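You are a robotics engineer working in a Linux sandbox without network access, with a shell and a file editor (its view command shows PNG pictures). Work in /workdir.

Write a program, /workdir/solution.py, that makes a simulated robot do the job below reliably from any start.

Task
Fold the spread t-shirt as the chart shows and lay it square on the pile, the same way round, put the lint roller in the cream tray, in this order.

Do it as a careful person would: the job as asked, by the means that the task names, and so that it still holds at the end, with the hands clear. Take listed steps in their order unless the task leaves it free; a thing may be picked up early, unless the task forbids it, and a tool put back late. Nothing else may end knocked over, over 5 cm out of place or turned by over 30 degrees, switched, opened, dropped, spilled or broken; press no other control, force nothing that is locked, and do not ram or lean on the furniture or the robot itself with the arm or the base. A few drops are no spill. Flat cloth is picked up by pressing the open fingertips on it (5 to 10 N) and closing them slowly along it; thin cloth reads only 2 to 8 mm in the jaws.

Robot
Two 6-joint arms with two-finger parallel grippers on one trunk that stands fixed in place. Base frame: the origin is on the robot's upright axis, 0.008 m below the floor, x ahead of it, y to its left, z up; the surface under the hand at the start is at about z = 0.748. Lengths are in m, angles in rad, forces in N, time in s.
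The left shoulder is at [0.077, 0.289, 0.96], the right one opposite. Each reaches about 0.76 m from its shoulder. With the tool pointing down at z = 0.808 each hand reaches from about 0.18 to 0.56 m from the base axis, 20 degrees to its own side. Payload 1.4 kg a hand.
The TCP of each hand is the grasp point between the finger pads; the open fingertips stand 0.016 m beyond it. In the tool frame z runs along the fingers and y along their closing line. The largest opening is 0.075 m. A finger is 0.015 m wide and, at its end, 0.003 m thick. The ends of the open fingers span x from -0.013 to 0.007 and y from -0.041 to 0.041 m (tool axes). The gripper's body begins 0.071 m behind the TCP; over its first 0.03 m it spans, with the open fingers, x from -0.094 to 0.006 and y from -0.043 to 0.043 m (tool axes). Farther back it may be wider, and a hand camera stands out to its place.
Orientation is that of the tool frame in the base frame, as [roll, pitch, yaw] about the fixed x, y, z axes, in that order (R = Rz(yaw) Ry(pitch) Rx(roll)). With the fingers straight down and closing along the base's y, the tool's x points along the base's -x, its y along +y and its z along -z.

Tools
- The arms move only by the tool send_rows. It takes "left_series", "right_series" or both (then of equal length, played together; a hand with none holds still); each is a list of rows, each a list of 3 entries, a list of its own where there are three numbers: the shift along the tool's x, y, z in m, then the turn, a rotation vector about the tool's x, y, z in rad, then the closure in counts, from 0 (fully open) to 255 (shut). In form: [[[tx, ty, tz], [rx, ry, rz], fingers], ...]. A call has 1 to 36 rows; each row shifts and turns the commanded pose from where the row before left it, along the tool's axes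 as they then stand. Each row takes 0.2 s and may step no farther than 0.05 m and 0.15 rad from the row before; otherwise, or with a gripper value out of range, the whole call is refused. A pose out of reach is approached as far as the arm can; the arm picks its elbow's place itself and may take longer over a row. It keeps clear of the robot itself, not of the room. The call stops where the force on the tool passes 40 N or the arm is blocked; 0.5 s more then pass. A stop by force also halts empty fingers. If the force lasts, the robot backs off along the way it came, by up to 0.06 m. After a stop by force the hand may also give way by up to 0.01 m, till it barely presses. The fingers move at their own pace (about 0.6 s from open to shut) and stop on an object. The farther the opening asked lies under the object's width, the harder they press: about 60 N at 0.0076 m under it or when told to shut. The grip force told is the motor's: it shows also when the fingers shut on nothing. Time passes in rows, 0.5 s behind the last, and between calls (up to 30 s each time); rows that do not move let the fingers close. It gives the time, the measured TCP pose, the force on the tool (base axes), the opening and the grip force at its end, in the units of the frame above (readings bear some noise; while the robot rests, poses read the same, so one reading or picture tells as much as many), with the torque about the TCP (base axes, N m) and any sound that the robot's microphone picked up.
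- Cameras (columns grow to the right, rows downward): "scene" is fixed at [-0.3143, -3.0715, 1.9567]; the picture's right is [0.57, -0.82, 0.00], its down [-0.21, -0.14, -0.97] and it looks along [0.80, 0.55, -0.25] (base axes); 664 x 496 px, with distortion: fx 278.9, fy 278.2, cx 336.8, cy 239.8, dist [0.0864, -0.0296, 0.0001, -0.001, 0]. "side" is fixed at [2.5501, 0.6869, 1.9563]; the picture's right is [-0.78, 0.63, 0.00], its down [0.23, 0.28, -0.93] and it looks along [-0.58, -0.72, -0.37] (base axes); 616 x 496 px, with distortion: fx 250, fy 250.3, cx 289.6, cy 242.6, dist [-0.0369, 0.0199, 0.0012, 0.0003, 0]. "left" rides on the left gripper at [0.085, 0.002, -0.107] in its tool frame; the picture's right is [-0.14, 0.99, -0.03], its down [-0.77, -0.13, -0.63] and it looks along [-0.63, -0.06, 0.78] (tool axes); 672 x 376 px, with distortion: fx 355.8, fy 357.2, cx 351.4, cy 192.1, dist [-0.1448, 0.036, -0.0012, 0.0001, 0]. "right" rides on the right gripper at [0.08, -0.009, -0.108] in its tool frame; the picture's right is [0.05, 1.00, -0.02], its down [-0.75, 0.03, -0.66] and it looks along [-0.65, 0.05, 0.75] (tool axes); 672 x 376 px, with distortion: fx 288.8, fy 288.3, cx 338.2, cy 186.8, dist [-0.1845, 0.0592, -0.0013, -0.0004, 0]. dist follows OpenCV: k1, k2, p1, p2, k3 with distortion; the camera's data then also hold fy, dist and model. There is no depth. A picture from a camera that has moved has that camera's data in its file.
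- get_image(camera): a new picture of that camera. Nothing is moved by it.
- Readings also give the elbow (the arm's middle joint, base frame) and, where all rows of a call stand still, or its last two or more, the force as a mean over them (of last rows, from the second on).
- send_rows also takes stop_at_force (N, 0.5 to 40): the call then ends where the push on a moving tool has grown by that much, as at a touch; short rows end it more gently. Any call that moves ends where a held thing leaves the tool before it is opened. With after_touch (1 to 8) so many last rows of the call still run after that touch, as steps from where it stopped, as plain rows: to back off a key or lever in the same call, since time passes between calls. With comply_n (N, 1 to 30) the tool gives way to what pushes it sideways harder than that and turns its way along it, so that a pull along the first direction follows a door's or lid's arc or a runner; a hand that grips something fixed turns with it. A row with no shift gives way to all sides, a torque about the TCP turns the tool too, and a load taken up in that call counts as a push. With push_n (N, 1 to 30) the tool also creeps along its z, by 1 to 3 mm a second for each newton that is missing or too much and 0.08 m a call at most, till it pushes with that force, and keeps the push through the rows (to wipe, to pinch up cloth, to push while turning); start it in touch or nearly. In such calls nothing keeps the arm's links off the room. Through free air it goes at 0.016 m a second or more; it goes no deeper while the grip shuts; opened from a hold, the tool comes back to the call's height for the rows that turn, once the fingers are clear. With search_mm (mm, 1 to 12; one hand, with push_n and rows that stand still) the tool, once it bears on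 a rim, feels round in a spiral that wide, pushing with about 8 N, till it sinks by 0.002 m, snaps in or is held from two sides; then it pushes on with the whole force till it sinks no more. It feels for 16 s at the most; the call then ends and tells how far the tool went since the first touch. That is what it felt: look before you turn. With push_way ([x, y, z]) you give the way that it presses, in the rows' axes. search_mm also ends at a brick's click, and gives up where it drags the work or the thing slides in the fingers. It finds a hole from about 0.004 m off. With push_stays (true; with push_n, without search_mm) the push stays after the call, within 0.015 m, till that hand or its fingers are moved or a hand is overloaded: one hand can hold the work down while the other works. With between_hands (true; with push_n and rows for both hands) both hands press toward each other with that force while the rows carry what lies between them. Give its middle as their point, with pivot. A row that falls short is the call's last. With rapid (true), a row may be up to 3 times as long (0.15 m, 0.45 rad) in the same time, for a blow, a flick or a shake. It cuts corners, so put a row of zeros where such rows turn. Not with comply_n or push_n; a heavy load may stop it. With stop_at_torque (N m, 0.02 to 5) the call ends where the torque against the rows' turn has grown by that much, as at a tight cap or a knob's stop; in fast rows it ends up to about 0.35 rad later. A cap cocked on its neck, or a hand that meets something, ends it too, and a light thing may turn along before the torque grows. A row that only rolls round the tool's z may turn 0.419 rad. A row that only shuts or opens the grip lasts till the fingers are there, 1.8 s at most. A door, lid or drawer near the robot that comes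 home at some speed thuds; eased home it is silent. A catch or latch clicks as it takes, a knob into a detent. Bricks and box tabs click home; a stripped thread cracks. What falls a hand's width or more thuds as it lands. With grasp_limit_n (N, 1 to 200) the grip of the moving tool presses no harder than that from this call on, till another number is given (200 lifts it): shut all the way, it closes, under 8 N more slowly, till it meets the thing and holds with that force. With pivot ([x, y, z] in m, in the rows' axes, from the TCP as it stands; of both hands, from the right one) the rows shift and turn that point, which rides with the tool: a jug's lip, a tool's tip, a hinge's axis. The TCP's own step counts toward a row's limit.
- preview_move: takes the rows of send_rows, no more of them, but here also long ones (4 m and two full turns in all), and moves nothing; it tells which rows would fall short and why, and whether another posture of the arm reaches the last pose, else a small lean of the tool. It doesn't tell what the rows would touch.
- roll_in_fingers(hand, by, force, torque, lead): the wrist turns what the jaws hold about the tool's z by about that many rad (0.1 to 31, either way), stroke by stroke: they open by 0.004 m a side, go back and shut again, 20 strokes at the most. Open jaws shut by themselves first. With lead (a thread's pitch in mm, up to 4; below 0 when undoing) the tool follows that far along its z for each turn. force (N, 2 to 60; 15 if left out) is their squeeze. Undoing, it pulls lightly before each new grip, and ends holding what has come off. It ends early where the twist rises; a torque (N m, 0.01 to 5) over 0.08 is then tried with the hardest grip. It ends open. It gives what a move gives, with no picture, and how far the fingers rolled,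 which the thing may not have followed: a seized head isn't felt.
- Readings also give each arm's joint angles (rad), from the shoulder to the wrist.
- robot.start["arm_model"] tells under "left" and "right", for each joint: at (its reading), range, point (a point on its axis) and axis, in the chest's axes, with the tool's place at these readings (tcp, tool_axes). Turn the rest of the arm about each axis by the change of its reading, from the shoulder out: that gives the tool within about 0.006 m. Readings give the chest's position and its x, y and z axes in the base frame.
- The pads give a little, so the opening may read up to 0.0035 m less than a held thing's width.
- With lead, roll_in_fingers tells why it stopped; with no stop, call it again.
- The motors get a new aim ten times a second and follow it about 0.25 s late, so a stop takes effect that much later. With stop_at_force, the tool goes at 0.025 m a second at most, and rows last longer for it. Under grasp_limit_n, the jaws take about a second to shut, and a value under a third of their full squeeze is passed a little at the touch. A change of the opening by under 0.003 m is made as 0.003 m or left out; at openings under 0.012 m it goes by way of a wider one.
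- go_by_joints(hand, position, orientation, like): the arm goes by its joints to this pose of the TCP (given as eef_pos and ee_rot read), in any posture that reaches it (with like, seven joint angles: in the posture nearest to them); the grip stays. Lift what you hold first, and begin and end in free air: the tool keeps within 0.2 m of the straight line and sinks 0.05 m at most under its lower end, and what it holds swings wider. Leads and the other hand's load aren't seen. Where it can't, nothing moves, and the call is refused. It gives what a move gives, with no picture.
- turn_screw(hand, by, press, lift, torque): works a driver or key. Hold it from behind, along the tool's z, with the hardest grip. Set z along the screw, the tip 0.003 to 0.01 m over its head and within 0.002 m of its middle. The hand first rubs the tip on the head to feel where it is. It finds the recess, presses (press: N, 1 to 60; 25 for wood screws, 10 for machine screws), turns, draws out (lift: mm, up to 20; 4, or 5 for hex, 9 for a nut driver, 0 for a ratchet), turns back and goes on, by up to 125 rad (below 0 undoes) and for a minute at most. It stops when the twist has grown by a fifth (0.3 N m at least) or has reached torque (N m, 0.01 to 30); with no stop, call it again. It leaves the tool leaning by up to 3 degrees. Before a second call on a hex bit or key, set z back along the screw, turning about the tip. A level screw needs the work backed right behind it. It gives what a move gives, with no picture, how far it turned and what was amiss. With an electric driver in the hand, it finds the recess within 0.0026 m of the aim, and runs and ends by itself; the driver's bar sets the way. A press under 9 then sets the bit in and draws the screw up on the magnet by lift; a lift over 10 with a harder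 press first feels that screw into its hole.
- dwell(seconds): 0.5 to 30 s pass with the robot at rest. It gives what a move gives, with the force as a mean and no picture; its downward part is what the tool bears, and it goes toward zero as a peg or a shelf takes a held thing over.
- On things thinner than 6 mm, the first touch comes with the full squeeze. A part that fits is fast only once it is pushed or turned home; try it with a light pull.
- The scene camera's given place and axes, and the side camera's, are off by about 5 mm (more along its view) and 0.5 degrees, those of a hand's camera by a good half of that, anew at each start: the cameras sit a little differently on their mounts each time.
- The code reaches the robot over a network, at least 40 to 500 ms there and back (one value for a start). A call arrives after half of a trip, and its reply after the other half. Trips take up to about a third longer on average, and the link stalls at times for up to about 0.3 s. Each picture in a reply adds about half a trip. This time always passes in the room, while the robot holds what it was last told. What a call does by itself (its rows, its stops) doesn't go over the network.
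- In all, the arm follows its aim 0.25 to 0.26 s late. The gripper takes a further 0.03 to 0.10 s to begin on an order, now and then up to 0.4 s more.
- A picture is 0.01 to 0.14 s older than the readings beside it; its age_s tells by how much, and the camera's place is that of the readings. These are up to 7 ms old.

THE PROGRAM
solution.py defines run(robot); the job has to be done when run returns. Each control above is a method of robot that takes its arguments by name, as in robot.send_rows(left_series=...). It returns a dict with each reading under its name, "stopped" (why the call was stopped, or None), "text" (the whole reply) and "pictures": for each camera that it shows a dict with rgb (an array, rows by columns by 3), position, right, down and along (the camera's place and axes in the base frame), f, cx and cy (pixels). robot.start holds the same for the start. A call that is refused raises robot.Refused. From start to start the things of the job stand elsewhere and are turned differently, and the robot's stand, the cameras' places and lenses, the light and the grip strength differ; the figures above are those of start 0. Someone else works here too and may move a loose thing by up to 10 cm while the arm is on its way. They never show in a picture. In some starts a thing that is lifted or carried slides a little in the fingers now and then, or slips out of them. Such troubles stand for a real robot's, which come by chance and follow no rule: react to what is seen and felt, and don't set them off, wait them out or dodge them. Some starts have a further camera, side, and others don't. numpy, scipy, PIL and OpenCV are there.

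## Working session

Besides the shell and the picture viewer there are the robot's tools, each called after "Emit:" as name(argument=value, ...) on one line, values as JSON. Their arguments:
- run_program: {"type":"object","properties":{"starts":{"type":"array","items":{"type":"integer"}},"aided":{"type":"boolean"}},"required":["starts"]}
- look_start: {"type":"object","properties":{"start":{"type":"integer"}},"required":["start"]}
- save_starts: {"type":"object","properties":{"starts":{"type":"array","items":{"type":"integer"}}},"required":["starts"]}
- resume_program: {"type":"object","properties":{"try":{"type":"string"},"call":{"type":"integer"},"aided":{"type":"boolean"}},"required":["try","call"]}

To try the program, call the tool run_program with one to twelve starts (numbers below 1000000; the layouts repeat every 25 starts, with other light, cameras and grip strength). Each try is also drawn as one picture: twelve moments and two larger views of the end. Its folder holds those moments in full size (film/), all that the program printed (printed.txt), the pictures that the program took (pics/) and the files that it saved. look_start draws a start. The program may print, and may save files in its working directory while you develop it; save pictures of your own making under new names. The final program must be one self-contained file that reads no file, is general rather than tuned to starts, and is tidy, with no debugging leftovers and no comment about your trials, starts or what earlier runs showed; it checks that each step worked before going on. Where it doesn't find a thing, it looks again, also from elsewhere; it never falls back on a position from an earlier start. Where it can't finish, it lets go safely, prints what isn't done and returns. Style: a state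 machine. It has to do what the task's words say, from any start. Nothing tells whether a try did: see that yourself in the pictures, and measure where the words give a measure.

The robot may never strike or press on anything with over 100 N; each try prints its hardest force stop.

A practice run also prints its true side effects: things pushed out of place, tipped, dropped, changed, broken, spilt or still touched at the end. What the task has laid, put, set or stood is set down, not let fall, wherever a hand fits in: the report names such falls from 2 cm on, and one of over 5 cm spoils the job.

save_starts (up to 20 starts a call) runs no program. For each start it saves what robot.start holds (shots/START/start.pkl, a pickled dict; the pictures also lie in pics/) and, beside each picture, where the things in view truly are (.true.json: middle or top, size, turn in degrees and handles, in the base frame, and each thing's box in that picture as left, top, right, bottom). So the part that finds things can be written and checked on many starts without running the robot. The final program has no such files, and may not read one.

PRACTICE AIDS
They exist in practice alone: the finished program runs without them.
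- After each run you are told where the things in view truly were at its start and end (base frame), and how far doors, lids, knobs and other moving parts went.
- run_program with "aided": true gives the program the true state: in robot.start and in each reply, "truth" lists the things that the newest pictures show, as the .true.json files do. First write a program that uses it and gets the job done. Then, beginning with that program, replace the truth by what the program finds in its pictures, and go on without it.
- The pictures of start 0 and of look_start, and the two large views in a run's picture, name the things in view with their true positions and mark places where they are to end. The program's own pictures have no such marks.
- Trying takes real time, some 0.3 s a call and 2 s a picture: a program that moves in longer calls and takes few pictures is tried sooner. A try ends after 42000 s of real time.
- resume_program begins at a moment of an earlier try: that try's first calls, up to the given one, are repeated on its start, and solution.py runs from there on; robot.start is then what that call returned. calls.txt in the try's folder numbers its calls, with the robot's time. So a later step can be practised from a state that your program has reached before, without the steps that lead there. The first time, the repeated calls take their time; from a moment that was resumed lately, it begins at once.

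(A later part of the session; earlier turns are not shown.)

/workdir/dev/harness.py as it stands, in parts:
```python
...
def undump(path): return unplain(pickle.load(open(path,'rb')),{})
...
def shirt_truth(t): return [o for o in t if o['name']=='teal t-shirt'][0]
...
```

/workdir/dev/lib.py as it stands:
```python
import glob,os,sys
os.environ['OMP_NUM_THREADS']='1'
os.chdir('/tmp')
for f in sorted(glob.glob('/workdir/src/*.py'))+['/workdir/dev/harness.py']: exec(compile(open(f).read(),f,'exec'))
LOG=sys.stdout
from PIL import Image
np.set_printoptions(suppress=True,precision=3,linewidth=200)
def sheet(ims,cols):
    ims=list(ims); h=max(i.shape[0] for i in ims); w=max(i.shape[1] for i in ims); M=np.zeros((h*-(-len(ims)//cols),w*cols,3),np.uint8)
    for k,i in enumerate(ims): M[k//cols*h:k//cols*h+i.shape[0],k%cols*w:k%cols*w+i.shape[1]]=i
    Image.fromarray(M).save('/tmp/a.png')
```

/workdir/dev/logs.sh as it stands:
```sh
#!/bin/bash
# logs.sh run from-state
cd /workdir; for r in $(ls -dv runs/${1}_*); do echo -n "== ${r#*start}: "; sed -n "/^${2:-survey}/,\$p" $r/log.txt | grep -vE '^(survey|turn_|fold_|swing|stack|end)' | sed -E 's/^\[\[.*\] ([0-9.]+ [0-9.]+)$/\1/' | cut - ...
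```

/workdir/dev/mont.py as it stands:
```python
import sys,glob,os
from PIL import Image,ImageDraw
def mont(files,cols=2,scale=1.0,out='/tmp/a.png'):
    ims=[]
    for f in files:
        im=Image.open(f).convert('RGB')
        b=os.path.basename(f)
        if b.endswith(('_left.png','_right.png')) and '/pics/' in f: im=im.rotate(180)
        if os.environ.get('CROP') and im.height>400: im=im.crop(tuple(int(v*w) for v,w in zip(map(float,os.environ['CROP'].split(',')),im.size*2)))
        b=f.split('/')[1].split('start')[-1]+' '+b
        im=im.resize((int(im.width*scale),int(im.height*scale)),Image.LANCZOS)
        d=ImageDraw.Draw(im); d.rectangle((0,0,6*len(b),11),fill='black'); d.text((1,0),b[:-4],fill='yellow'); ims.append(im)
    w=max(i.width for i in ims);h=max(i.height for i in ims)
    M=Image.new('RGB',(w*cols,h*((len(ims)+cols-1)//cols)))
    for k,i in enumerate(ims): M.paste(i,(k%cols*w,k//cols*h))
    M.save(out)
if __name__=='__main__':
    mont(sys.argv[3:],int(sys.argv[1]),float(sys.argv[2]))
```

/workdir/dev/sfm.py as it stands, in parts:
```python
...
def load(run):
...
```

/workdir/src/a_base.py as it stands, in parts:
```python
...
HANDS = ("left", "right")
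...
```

```bash
cd /workdir && dev/logs.sh 026 fold_far | sed 's/half_f[^;]*;//';  python3 dev/mont.py 6 .75 $(for s in 1 5 6 7 9 21 8 10 12 15 20 23; do ls runs/026_start$s/s*{round-pack,final}.png; done)
```

```text
== 1:   l2.6[-7,2,-1]t-.1 r3.8[-6,-4,-3]t.2; strip_ [.358,.008] 88.2 [.192,.184,.429] .99; l2.6[-3,4,-2]t.1; packet [.372,.319] 86.8 [.215,.195] .99; packet [.38,.117] 19.5 [.219,.191] .99; l8.7[-3,-1,3]t.4 r6.7[0,-4,-2]t.6;.09 1.051;.28 .841;
== 5:   l2.0[-7,0,-2]t-.1 r2.0[-9,4,6]t-.2; strip_ [.361,.005] 88.6 [.198,.185,.432] .99; l3.0[-1,4,-2]t.3; packet [.369,.313] 87.7 [.222,.198] 1.0; packet [.383,.121] 19.0 [.226,.195] 1.0; l8.8[-1,-1,1]t.7 r4.6[0,6,9]t1.1;.11 1.045;.3 .841;
== 6:   l3.1[-9,0,-5]t.1 r3.4[-6,-2,-2]t-.1; strip_ [.359,.003] 88.6 [.188,.189,.423] .97; l2.5[-2,5,-3]t.2; packet [.365,.306] 87.9 [.216,.191] 1.0; packet [.376,.122] 189.3 [.222,.189] 1.0; l6.7[-2,-1,1]t.8 r6.3[-3,-1,-2]t.6;.09 1.058;.29 .848;
== 7:   l3.8[-6,0,-3]t.1 r3.8[0,-3,-4]t-1.2; strip_ [.362,.013] 89.0 [.178,.182,.43] .99; l2.3[-1,4,-4]t.4; packet [.369,.324] 87.5 [.217,.188] .99; packet [.383,.118] 191.4 [.221,.184] .99; l6.3[-2,1,-1]t.2 r8.4[-1,-4,-3]t.7;.1 1.062;   !! call 93 ["right hand out of reach,approached as far as the arm can: row 1 row 1: the arm would meet the robots body; short by .007 m and .035 rad"] {left_ser;EXC [drive,1271,stack,1167,let_go,919,move,758,send,831,call,848] Trouble"right hand out of reach,approached as far as the arm can: r;.27 .846;
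== 8:   l2.6[-4,0,-3]t.0 r1.7[-7,1,1]t.0; strip_ [.366,.011] 9.3 [.199,.181,.435] 1.0; l2.6[2,-2,-2]t-.2; packet [.364,.17] -91.4 [.222,.196] .97;carry 78; packet [.379,.112] 2.3 [.221,.196] .97; l4.1[0,1,0]t.2 r5.5[0,7,1]t-.3;.19 .989;.29 .843;
== 9:   l3.4[-6,-1,-5]t.0 r2.2[-10,-1,-1]t.2; strip_ [.351,.01] 88.5 [.186,.18,.434] 1.0; l3.4[-2,3,-7]t.2; packet [.36,.323] 89.8 [.227,.19] 1.0; packet [.373,.117] 183.6 [.232,.185] 1.0; l7.2[-2,0,-2]t.6 r7.7[2,-1,1]t.6;.09 1.048;.3 .839;
== 10:   l4.0[-7,0,-4]t-.1 r2.2[-10,-2,-2]t.3; strip_ [.364,.008] 9.0 [.184,.181,.432] .98; l2.4[-1,-2,-2]t-.3; packet [.367,.169] -89.2 [.217,.193] 1.0;carry 78; packet [.379,.112] -1.3 [.216,.188] .98; l7.4[-2,0,0]t.6 r6.2[0,4,-1]t-.8;.19 .989;.27 .851;
== 12:   l2.3[-8,1,-4]t.3 r2.7[-10,-1,-3]t.3; strip_ [.364,.002] 89.6 [.191,.184,.436] .99; l2.3[0,-3,-3]t-.3; packet [.365,.165] -91.7 [.218,.193] .99;carry 78; packet [.379,.117] -1.4 [.217,.192] .98; l7.0[-3,-4,0]t.7 r6.3[-1,9,1]t.0;.23 1.003;.25 .853;
== 15:   l2.9[-8,0,-4]t-.0 r2.9[-7,-4,-5]t.3; strip_ [.357,.004] 87.9 [.184,.187,.432] 1.0; l2.2[0,-5,-4]t-.1; packet [.367,.163] -9.8 [.211,.196] .98;carry 78; packet [.378,.112] -.7 [.209,.192] .98; l7.7[0,-6,0]t.5 r5.8[-1,5,-2]t-.2;.21 .995;.24 .849;
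== 20:   l3.4[-5,0,-3]t-.1 r2.3[-8,-4,-5]t.4; strip_ [.362,.008] 89.5 [.185,.175,.434] 1.0; l1.9[0,-4,-5]t-.3; packet [.362,.162] -92.0 [.223,.188] .98;carry 78; packet [.377,.113] -6.1 [.221,.186] .96; l4.9[-2,-1,-3]t1.2 r4.6[-2,0,-3]t-.1;.14 .983;.26 .852;
== 21:   l2.2[-8,3,3]t.3 r3.4[-7,-2,-2]t.3; strip_ [.364,.004] 89.9 [.191,.18,.437] .97; l4.4[-2,4,-2]t.1; packet [.368,.318] 88.2 [.225,.198] .99; packet [.381,.119] 189.8 [.229,.197] 1.0; l7.3[-2,1,2]t.4 r7.7[-3,-2,-2]t-.1;.1 1.053;.31 .843;
== 23:   l2.6[-7,0,-4]t.2 r4.0[-2,-4,-8]t-.6; strip_ [.365,.007] 89.6 [.18,.186,.433] 1.0; l3.0[0,-3,-3]t.4; packet [.367,.171] -93.9 [.222,.192] .99;carry 78; packet [.366,.119] -29.3 [.217,.186] 1.0; l6.6[0,-2,-1]t.8 r5.3[-2,-2,-5]t-1.4;.19 .99;.27 .847;
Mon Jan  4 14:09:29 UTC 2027
```

View /tmp/a.png

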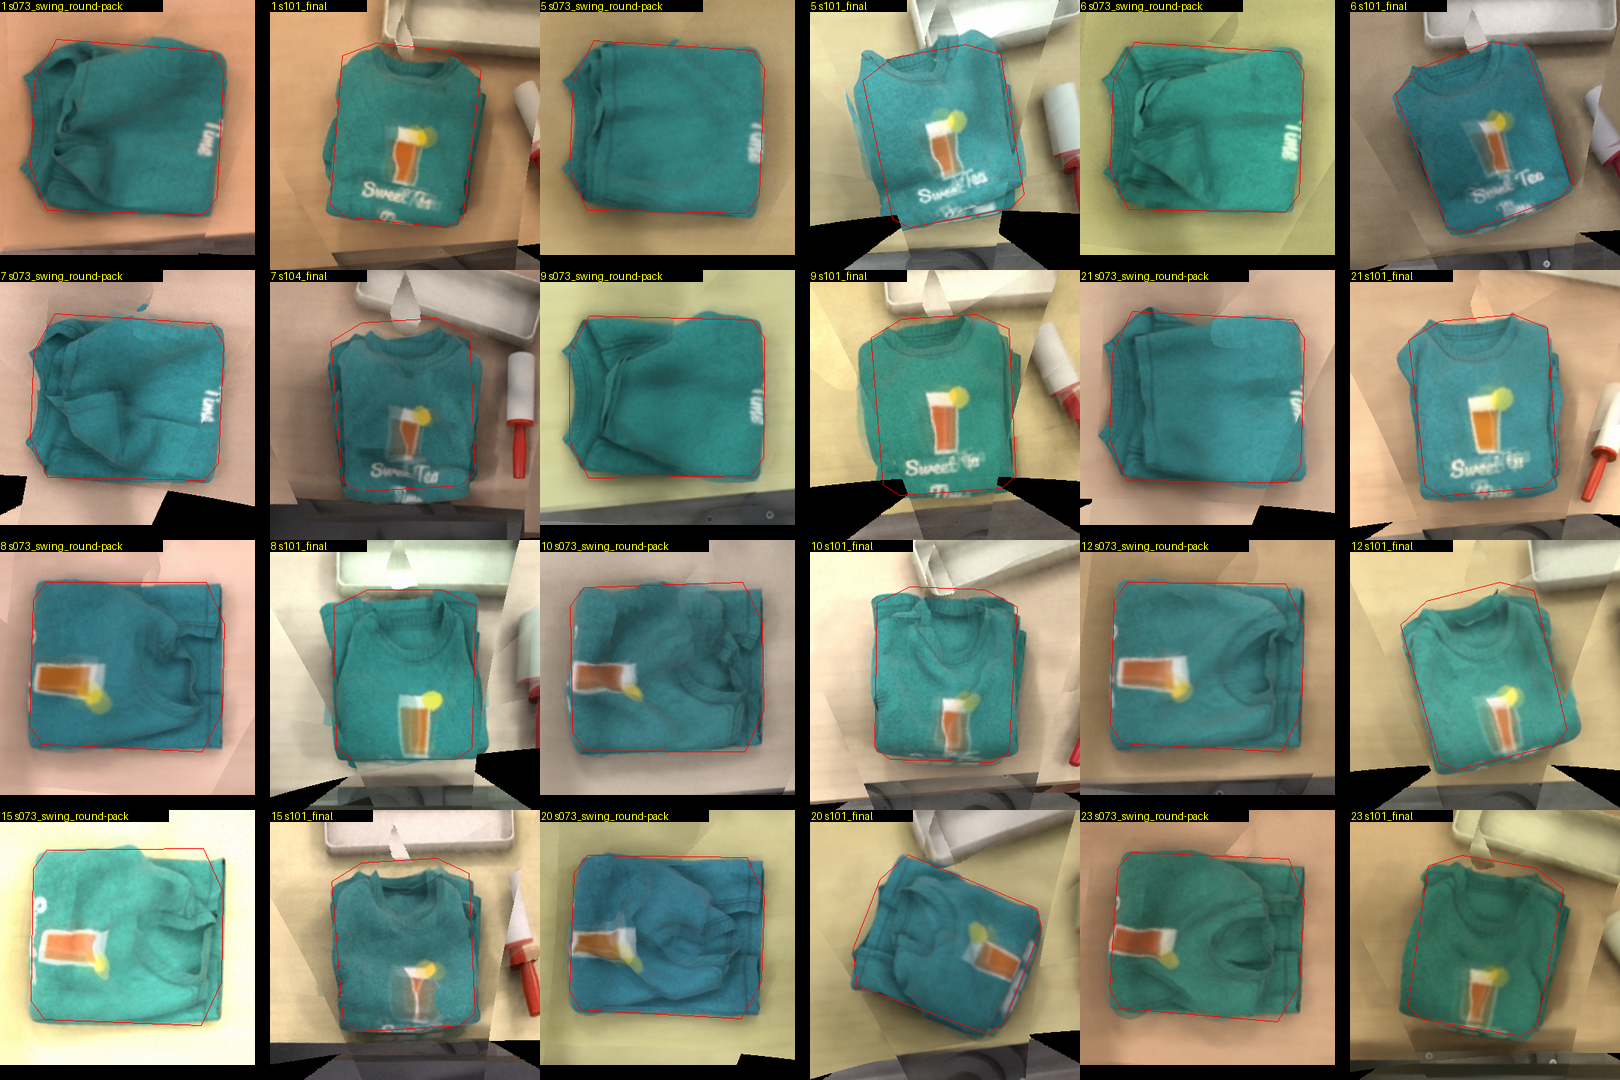

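```bash
cd /workdir/dev && cat > t16.py <<'EOF'
from lib import *
d=undump(glob.glob('/workdir/runs/026_start21/v*_end.pkl')[0])
for t in d['truth']:
    if 'shirt' in t['name'] or 'roller' in t['name'] or 'tray' in t['name']: print({k:v for k,v in t.items() if k not in('box',)})
for s in (1,5,6,7,9,21):
    r=[]
    for f in sorted(glob.glob(f'/workdir/runs/026_start{s}/v*.pkl')):
        d=pickle.load(open(f,'rb')); t=shirt_truth(d['truth']); r.append((round(t['top_z']-d['table'],3),round(t['centre'][2]-d['table'],3)))
    print(s,np.array(r).tolist())
EOF
python3 t16.py
```

```text
{'name': 'teal t-shirt', 'centre': [0.407, -0.159, 0.818], 'corners': [[0.305, -0.081, 0.826], [0.317, -0.259, 0.821], [0.532, -0.245, 0.813], [0.546, -0.091, 0.806]], 'top_z': 0.843, 'own_corners': [[0.479, -0.097, 0.813], [0.477, -0.229, 0.818], [0.468, -0.106, 0.821], [0.45, -0.182, 0.818]], 'lies_open': 0.31, 'neck': [0.536, -0.147, 0.809]}
{'name': 'lint roller', 'centre': [0.386, -0.342, 0.765], 'size': [0.037, 0.167, 0.037], 'yaw': -112.0, 'tilt': 9, 'foot_top_z': [0.744, 0.787]}
{'name': 'tee tray', 'top': [0.443, -0.468, 0.751], 'size': [0.238, 0.074], 'yaw': 8.0}
{'name': 'folded teal t-shirt', 'centre': [0.432, -0.163, 0.795], 'corners': [[0.514, -0.064, 0.784], [0.31, -0.101, 0.793], [0.321, -0.243, 0.796], [0.529, -0.251, 0.801]], 'top_z': 0.807}
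{'name': 'folded teal t-shirt', 'centre': [0.426, -0.163, 0.776], 'corners': [[0.506, -0.063, 0.782], [0.307, -0.105, 0.774], [0.32, -0.243, 0.777], [0.522, -0.247, 0.767]], 'top_z': 0.787}
{'name': 'folded teal t-shirt', 'centre': [0.433, -0.168, 0.757], 'corners': [[0.318, -0.105, 0.757], [0.324, -0.243, 0.759], [0.524, -0.256, 0.763], [0.516, -0.073, 0.764]], 'top_z': 0.767}
{'name': 'cream tray', 'centre': [0.443, -0.468, 0.762], 'size': [0.244, 0.079, 0.03], 'yaw': 8.0, 'tilt': 0, 'foot_top_z': [0.747, 0.777]}
1 [[0.024, 0.002], [0.025, 0.007], [0.043, 0.01], [0.069, 0.017], [0.056, 0.016], [0.098, 0.075]]
5 [[0.03, 0.005], [0.029, 0.007], [0.04, 0.01], [0.043, 0.015], [0.04, 0.014], [0.096, 0.074]]
6 [[0.024, 0.002], [0.026, 0.004], [0.028, 0.006], [0.046, 0.013], [0.041, 0.012], [0.1, 0.073]]
7 [[0.023, 0.0], [0.021, 0.002], [0.037, 0.005], [0.058, 0.012], [0.046, 0.011], [0.095, 0.07]]
9 [[0.025, -0.0], [0.023, 0.005], [0.026, 0.007], [0.059, 0.016], [0.053, 0.014], [0.098, 0.073]]
21 [[0.021, 0.002], [0.024, 0.005], [0.031, 0.008], [0.044, 0.014], [0.041, 0.013], [0.096, 0.071]]
```

View /workdir/runs/026_start21/film.png

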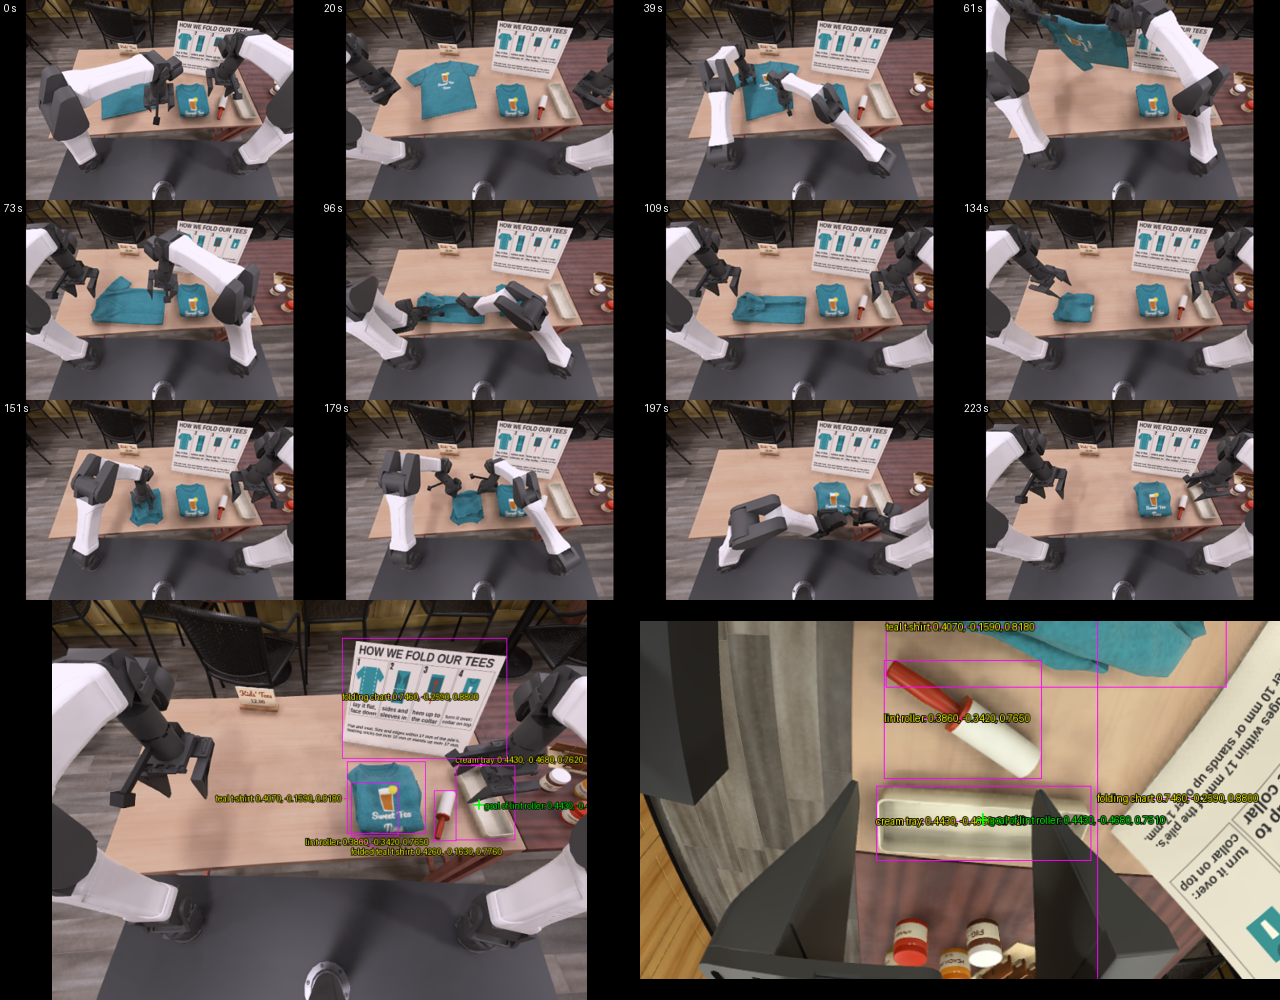

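```bash
cd /workdir/dev && cat > t17.py <<'EOF'
from lib import *
seen={}
for f in sorted(glob.glob('/workdir/runs/02[456]_*/at_turn_face_down.pkl')): seen[int(f.split('start')[1].split('/')[0])]=f
E=[]
for s,f in sorted(seen.items()):
    d=undump(f)
    for h in HANDS:
        e=d['rig'].arms[h].errors; E.append(e)
        if s in(5,9,21,23,1): print(s,h[0],np.round(1e3*e).astype(int).tolist())
E=np.array(E); print('mean',np.round(1e3*E.mean(0),1)); print('std ',np.round(1e3*E.std(0),1))
EOF
python3 t17.py; head -c 1500 ba2.py
```

```text
1 l [4, 0, -3, -30, 26, 18, 0, -15, -2, -4, -4, -4, 4, -3, -3, 2, 3, 0]
1 r [4, 1, 2, -2, 34, 9, 1, -17, 1, -3, 3, -4, -3, 1, 1, 4, 2, -3]
5 l [2, 0, 1, -36, 1, -20, 1, -14, -1, -3, -7, -3, 2, 0, 0, -2, 2, -3]
5 r [1, -2, 7, -138, 38, 7, 3, -10, 1, -2, 5, -3, 0, -5, -5, -4, 5, 0]
9 l [1, -10, 3, 48, 14, -14, 11, -2, -1, 3, 5, -5, 3, 2, 2, 1, 0, 2]
9 r [4, -10, -3, -75, 23, 23, 10, -1, 1, -4, -10, -6, -2, 0, 0, 2, 2, -4]
21 l [2, -4, 3, -64, 42, 78, -3, -13, -1, -4, -5, -2, 2, 0, -3, 1, 2, 0]
21 r [1, -5, 2, -1, -13, 7, -2, -9, 0, -1, 6, -2, -1, 3, 2, -5, 2, 4]
23 l [-3, -4, 2, 14, -32, 4, 0, -12, 1, -2, 4, -1, -4, 4, 2, -1, 1, -1]
23 r [-3, -8, -3, 116, 20, 10, -4, -9, -1, -3, -3, -2, -3, -1, 0, -1, -1, -2]
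mean [ -0.9  -1.7   2.9   5.3   3.7   6.5   1.1 -11.    0.   -2.5  -0.2  -3.   -0.3   0.6  -0.1  -0.8   1.3  -0.8]
std  [ 3.2  4.4  4.8 53.2 23.3 36.2  3.7  6.7  1.2  2.5  4.6  2.6  2.2  2.1  1.7  2.1  1.6  1.9]
from ba import *
from scipy.optimize import minimize
def groups(log,V):
    K={h:Kinematics(log[0][1],h) for h in('left','right')}
    G={}
    def put(name,k,i,h,w,at=None,t=None,nk=1):
        v=V[i]; B=G.setdefault(name,np.zeros((len(V),6,2*nk))); c=k+(nk if h=='right' else 0)
        if w is not None: B[i,:3,c]=w; B[i,3:,c]=np.cross(w,v.p-at)
        else: B[i,3:,c]=t
    prev={}
    for i,v in enumerate(V):
        h=v.hand; p,R,P,A=K[h].chain(v.q)
        ms=[(1,1.2,(P[1]+P[2])/2),(2,1.0,(P[2]+P[3])/2),(3,.45,P[4]),(4,.4,P[5]),(5,.6,p+R@[-0.035,0,-0.09])]
        for j in range(6):
            put('joint',j,i,h,A[j],P[j],nk=6)
            put('jointTCP',j,i,h,A[j],v.tcp,nk=6)
            put('gain',j,i,h,A[j]*(v.q[j]-K[h].at[j]),P[j],nk=6)
            tau=sum(A[j]@np.cross(c-P[j],[0,0,-9.8*m]) for l,m,c in ms if l>=j)
            put('sag',j,i,h,A[j]*tau*(1 if j<3 else 3),P[j],nk=6)
            put('lashg',j,i,h,A[j]*np.tanh(tau/0.1),P[j],nk=6)
            put('lashd',j,i,h,A[j]*np.sign(v.q[j]-prev.get(h,v.q)[j]),P[j],nk=6)
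            B=G.setdefault('jnoise',np.zeros((len(V),6,6*len(V)))); B[i,:3,6*i+j]=A[j]; B[i,3:,6*i+j]=np.cross(A[j],v.p-P[j])
            nxt=(P[j+1] if j<5 else p)
            put('len',j,i,h,None,t=unit(nxt-P[j]),nk=6)
            if j<5: put('twist',j,i,h,unit(np.cross(A[j],A[j+1]) if abs(A[j]@A[j+1])<.5 else P[j+1]-P[j]),P[j+1],nk=5)
        prev[h]=v.q
        for j in range(3):
            put('camR',j,i,h,v.R[:,j],v.p,nk=3); put('camT',j,i,h,N
```

```bash
cd /workdir && ls && wc -l src/*.py dev/*.py && cat src/a_base.py src/b_arm.py
```

```text
__pycache__
dev
old
pics
runs
shots
solution.py
src
start0
summ.py
   140 src/a_base.py
   140 src/b_arm.py
   214 src/c_view.py
   185 src/d_top.py
   170 src/e_rig.py
    83 src/f_grip.py
   236 src/g_job.py
    41 dev/ba.py
    61 dev/ba2.py
    42 dev/cam.py
    45 dev/e1.py
    17 dev/e10.py
    14 dev/e11.py
    21 dev/e12.py
    19 dev/e13.py
    16 dev/e14.py
    22 dev/e15.py
    42 dev/e2.py
    16 dev/e3.py
    18 dev/e4.py
    17 dev/e4b.py
    31 dev/e5.py
    39 dev/e6.py
    39 dev/e7.py
    51 dev/e8.py
    75 dev/e9.py
     8 dev/ed.py
    21 dev/fake.py
   110 dev/harness.py
    67 dev/kin.py
    11 dev/lib.py
    18 dev/mont.py
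    47 dev/sfm.py
    53 dev/sim.py
    17 dev/t1.py
    16 dev/t10.py
     8 dev/t11.py
    11 dev/t12.py
     7 dev/t13.py
     7 dev/t14.py
    20 dev/t15.py
     9 dev/t16.py
    10 dev/t17.py
    28 dev/t2.py
    37 dev/t3.py
    24 dev/t4.py
    16 dev/t5.py
    37 dev/t6.py
    17 dev/t7.py
    15 dev/t8.py
    15 dev/t9.py
  2423 total
import cv2
import numpy as np
from scipy import ndimage
from scipy.linalg import block_diag
from scipy.optimize import least_squares, lsq_linear
from scipy.spatial import cKDTree
from scipy.spatial.transform import Rotation

HANDS = ("left", "right")
SIDE = {"left": 1.0, "right": -1.0}
OTHER = {"left": "right", "right": "left"}
UP = np.array([0.0, 0.0, 1.0])
TOOL_DOWN = np.diag([-1.0, 1.0, -1.0])
TIP = 0.016         # the fingertips' distance beyond the TCP
WIDEST = 0.075      # the largest opening
ROW_TIME = 0.2
CLOTH_GRIP = 80.0
QUARTER = np.pi / 2


class Trouble(Exception):
    """A step that cannot be completed."""


class Unreachable(Trouble):
    """A move that the arms can't make; nothing has moved."""


class Slip(Trouble):
    """What a hand held has left its fingers."""


class Missed(Trouble):
    """A grip that has caught too little; the thing still lies where it was."""


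def first_that_works(attempt, options):
    """The result of the first option that is within the arms' reach."""
    problem = Unreachable("there is no way to get there")
    for option in options:
        try:
            return attempt(option)
        except Unreachable as error:
            problem = error
    raise problem


# ---------------------------------------------------------------- geometry

def unit(v):
    v = np.asarray(v, float)
    return v / max(np.linalg.norm(v), 1e-12)


def norm(v):
    return float(np.linalg.norm(v))


def rot(v):
    """The rotation matrix of a rotation vector."""
    x, y, z = v
    angle = (x * x + y * y + z * z) ** 0.5
    if angle < 1e-12:
        return np.eye(3)
    k = np.array([[0, -z, y], [z, 0, -x], [-y, x, 0]]) / angle
    return np.eye(3) + np.sin(angle) * k + (1 - np.cos(angle)) * k @ k


def rotvec(R):
    return Rotation.from_matrix(R).as_rotvec()


def blend(R0, R1, share):
    return R0 @ rot(share * rotvec(R0.T @ R1))


def skew(v):
    """Cross-product matrices of one or many vectors."""
    return np.cross(np.eye(3), np.asarray(v)[..., None, :])


def way(angle):
    """The level unit vector (x, y) at a heading."""
    return np.array([np.cos(angle), np.sin(angle)])


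def heading_of(v):
    return float(np.arctan2(v[1], v[0]))


def left_of(v):
    return np.array([-v[1], v[0]])


def wrap(angle):
    return (angle + np.pi) % (2 * np.pi) - np.pi


def at_height(xy, z):
    return np.array([xy[0], xy[1], z], float)


def reflected(point, a, b):
    """A point's mirror image in the line through a and b."""
    normal = left_of(unit(b - a))
    return point[:2] - 2 * normal * (normal @ (point[:2] - a))


def ease(share):
    share = np.clip(share, 0.0, 1.0)
    return share * share * (3 - 2 * share)


def tool_axes(heading, lean=(0.0, 0.0)):
    """Fingers down and camera facing a heading, then the fingers swung toward `lean` by its length."""
    return rot([lean[1], -lean[0], 0.0]) @ rot([0.0, 0.0, heading]) @ TOOL_DOWN


class Frame:
    """A place and heading on the table."""

    def __init__(self, origin, heading):
        self.origin, self.heading = np.array(origin[:2], float), float(heading)
        self.ahead = way(heading)
        self.left = left_of(self.ahead)

    def at(self, ahead, left=0.0):
        return self.origin + np.multiply.outer(ahead, self.ahead) + np.multiply.outer(left, self.left)

    def of(self, points):
        return (np.asarray(points)[..., :2] - self.origin) @ np.c_[self.ahead, self.left]

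    def moved(self, ahead, left=0.0, turn=0.0):
        return Frame(self.at(ahead, left), self.heading + turn)

    def toward(self, goal, share):
        return Frame(self.origin + share * (goal.origin - self.origin),
                     self.heading + share * (goal.heading - self.heading))


# ---------------------------------------------------------------- arms

class Arm:
    """One arm's chain, and how its true pose differs from what the motors read.

    `errors` holds six joint offsets, the turn and shift of the arm's foot, and the turn and
    shift of the hand camera on its bracket. They are found from the arm's own pictures.
    """
    JOINTS = [0, 1, 3, 4, 5, 6]
    LEAST_BEND = 0.6    # of the elbow
    SPREAD = np.r_[0.005, 0.01, 0.012, 0.07, 0.03, 0.02, [0.003] * 3, [0.004] * 3, [0.003] * 6]
    SAG = np.array([0.0, 0.9, 0.8, 5.1, 3.6, 0.0]) * 1e-3      # rad per N m of the arm's weight
    PLAY = np.array([0.0, 0.0, 0.0, 2.6, 2.6, 2.0]) * 1e-3     # rad, taken up by that weight
    STIFFNESS = np.array([80.0, 80.0, 80.0, 10.0, 10.0, 10.0])  # N m per rad

    def __init__(self, start, hand):
        model = start["arm_model"][hand]
        chest, origin = np.array(start["chest axes"]).T, np.array(start["chest position"])
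        self.hand = hand
        self.home = np.array(model["at"])[self.JOINTS]
        self.low, self.high = np.array(model["range"])[self.JOINTS].T
        self.low, self.high = self.low + 0.06, self.high - 0.06
        self.low[2] = max(self.low[2], self.LEAST_BEND)
        self.points = np.array(model["point"])[self.JOINTS] @ chest.T + origin
        self.axes = np.array([unit(a) for a in np.array(model["axis"])[self.JOINTS] @ chest.T])
        self.home_tcp = chest @ np.array(model["tcp"]) + origin
        self.home_axes = Rotation.from_matrix(chest @ np.array(model["tool_axes"]).T).as_matrix()
        self.foot = self.points[0, :2]
        self.set_errors(np.zeros(len(self.SPREAD)))
        self.read(start)
        self.halt()
        self.gap = WIDEST

    def read(self, reply):
        hand = self.hand
        self.reading = (np.array(reply[hand + "_eef_pos"]),
                        Rotation.from_euler("xyz", reply[hand + "_ee_rot"]).as_matrix())
        self.joints = np.array(reply[hand + "_joint angles"])[self.JOINTS]
        self.opening = reply[hand + "_opening"]
        self.force = np.array(reply[hand + "_contact_force"])

    def halt(self):
        """After a stop, the aim is where the arm has got to."""
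        self.aim, self.aim_joints = self.reading, self.joints

    def set_errors(self, errors):
        self.errors = errors
        self.home_drift = self.chain(self.home + errors[:6])[0] - self.home_tcp

    def chain(self, q):
        """The TCP, the tool's axes, and each joint's point and axis."""
        R, t = np.eye(3), np.zeros(3)
        points, axes = [], []
        for point, axis, angle in zip(self.points, self.axes, q - self.home):
            points.append(R @ point + t)
            axes.append(R @ axis)
            turn = rot(axis * angle)
            t = t + R @ (point - turn @ point)
            R = R @ turn
        return R @ self.home_tcp + t, R @ self.home_axes, np.array(points), np.array(axes)

    def true_chain(self, q):
        """Like chain, for where the arm truly is when its motors read q."""
        p, R, points, axes = self.chain(q)
        centres = np.array([points[0], points[1:3].mean(0), points[2:4].mean(0), points[4], points[5],
                            p + R @ [-0.035, 0.0, -0.09]])
        weights = 9.8 * np.array([0.0, 1.2, 1.0, 0.45, 0.4, 0.6])[:, None]
        levers = np.cumsum((weights * centres)[::-1], 0)[::-1] - np.cumsum(weights[::-1], 0)[::-1] * points
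        load = axes[:, 1] * levers[:, 0] - axes[:, 0] * levers[:, 1]
        p, R, points, axes = self.chain(q + self.errors[:6] + self.SAG * load + self.PLAY * np.tanh(load / 0.1))
        turn = rot(self.errors[6:9])
        shift = self.home_tcp - turn @ self.home_tcp + self.errors[9:12] - self.home_drift
        return turn @ p + shift, turn @ R, points @ turn.T + shift, axes @ turn.T

    def tip_pose(self, q):
        """The true point between the fingertips, and the tool's true axes."""
        p, R = self.true_chain(q)[:2]
        return p + TIP * R[:, 2], R

    def pressing(self, q, force):
        """The motor aims at which the soft arm, held at q, bears down with that force."""
        p, R, points, axes = self.true_chain(q)
        return q - force * np.cross(axes, p + TIP * R[:, 2] - points)[:, 2] / self.STIFFNESS

    def camera_pose(self, q, mount):
        p, R = self.true_chain(q)[:2]
        return p + R @ (mount[0] + self.errors[15:18]), R @ mount[1] @ rot(self.errors[12:15])


class Body:
    """An arm with its hand and camera at some motor angles, as balls."""
    # The hand's parts as capsules in the tool's axes: motor, jaw guide, camera and fingers.
    HAND = np.concatenate([np.linspace(a, b, 6) for a, b in [
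        ((-0.044, 0, -0.19), (-0.044, 0, -0.1)), ((-0.044, -0.02, -0.085), (-0.044, 0.02, -0.085)),
        ((0, 0, -0.1), (0.095, 0, -0.12)), ((-0.02, 0, -0.05), (0, 0, 0))]])
    RADII = np.repeat([0.05, 0.06, 0.05, 0.04, 0.048, 0.027, 0.025], 6)
    MOVED_BY = np.arange(6) < np.repeat([2, 3, 4, 6, 6, 6, 6], 6)[:, None]
    BEYOND_ELBOW, BULK, GUARDED = np.r_[6:42], np.r_[6:36], np.r_[6:30, 36:42]
    # The trunk's plate, mast and arm mounts, as boxes with rounded skins: corner, corner, skin.
    TRUNK = (np.array([(-0.2, -0.41, 0.865), (-0.04, 0, 0.9), (0.06, 0.3, 0.9), (0.06, -0.3, 0.9)]),
             np.array([(0.158, 0.41, 0.897), (-0.04, 0, 1.3), (0.06, 0.3, 0.96), (0.06, -0.3, 0.96)]),
             np.array([0.006, 0.05, 0.05, 0.05]))

    def __init__(self, arm, q):
        self.arm, self.q = arm, q
        self.p, self.R, self.points, self.axes = chain = arm.true_chain(q)
        self.balls = self.centres(*chain[:3])

    def centres(self, p, R, points):
        return np.r_[np.linspace(points[1:4], points[2:5], 6, axis=1).reshape(-1, 3), p + self.HAND @ R.T]

    def slopes(self, balls, directions):
        """How fast each joint moves these balls in these directions."""
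        speeds = np.cross(self.axes, self.balls[balls, None] - self.points)
        return np.einsum("njk,nk->nj", speeds, directions) * self.MOVED_BY[balls]

    def overlaps(self, centres, balls, low, high, skin):
        """Which of the balls reach into which boxes, how deep, and the way out."""
        away = centres[balls, None] - np.clip(centres[balls, None], low, high)
        distance = np.linalg.norm(away, axis=2) + 1e-9
        depth = self.RADII[balls, None] + skin - distance
        i, j = np.nonzero(depth > 0)
        return balls[i], j, depth[i, j], away[i, j] / distance[i, j, None]

    def hindrances(self, table):
        """Slopes and depths of overlaps with table and trunk, also as the robot's own guard reckons them."""
        as_read = self.centres(*self.arm.chain(self.q)[:3])
        for case in ((self.balls, self.BEYOND_ELBOW, *self.TRUNK), (as_read, self.GUARDED, *self.TRUNK),
                     (self.balls, self.BULK, (-1, -1, 0), (1, 1, table), 0.0)):
            balls, _, depths, directions = self.overlaps(*case)
            if len(balls):
                yield self.slopes(balls, directions), depths

    def wishes(self, pose, point):
        """Slopes and misses: a point of the tool is to be in place, and its axes as near to the pose's as may be."""
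        at = self.p + self.R @ point
        yield np.cross(self.axes, at - self.points).T, pose.tip - at
        yield 0.02 * self.axes.T, 0.02 * rotvec(pose.R @ self.R.T)
        yield 0.2 * pose.level * np.cross(self.axes, self.R[:, 1])[:, 2:].T, 0.2 * pose.level * (pose.R - self.R)[2:, 1]
```

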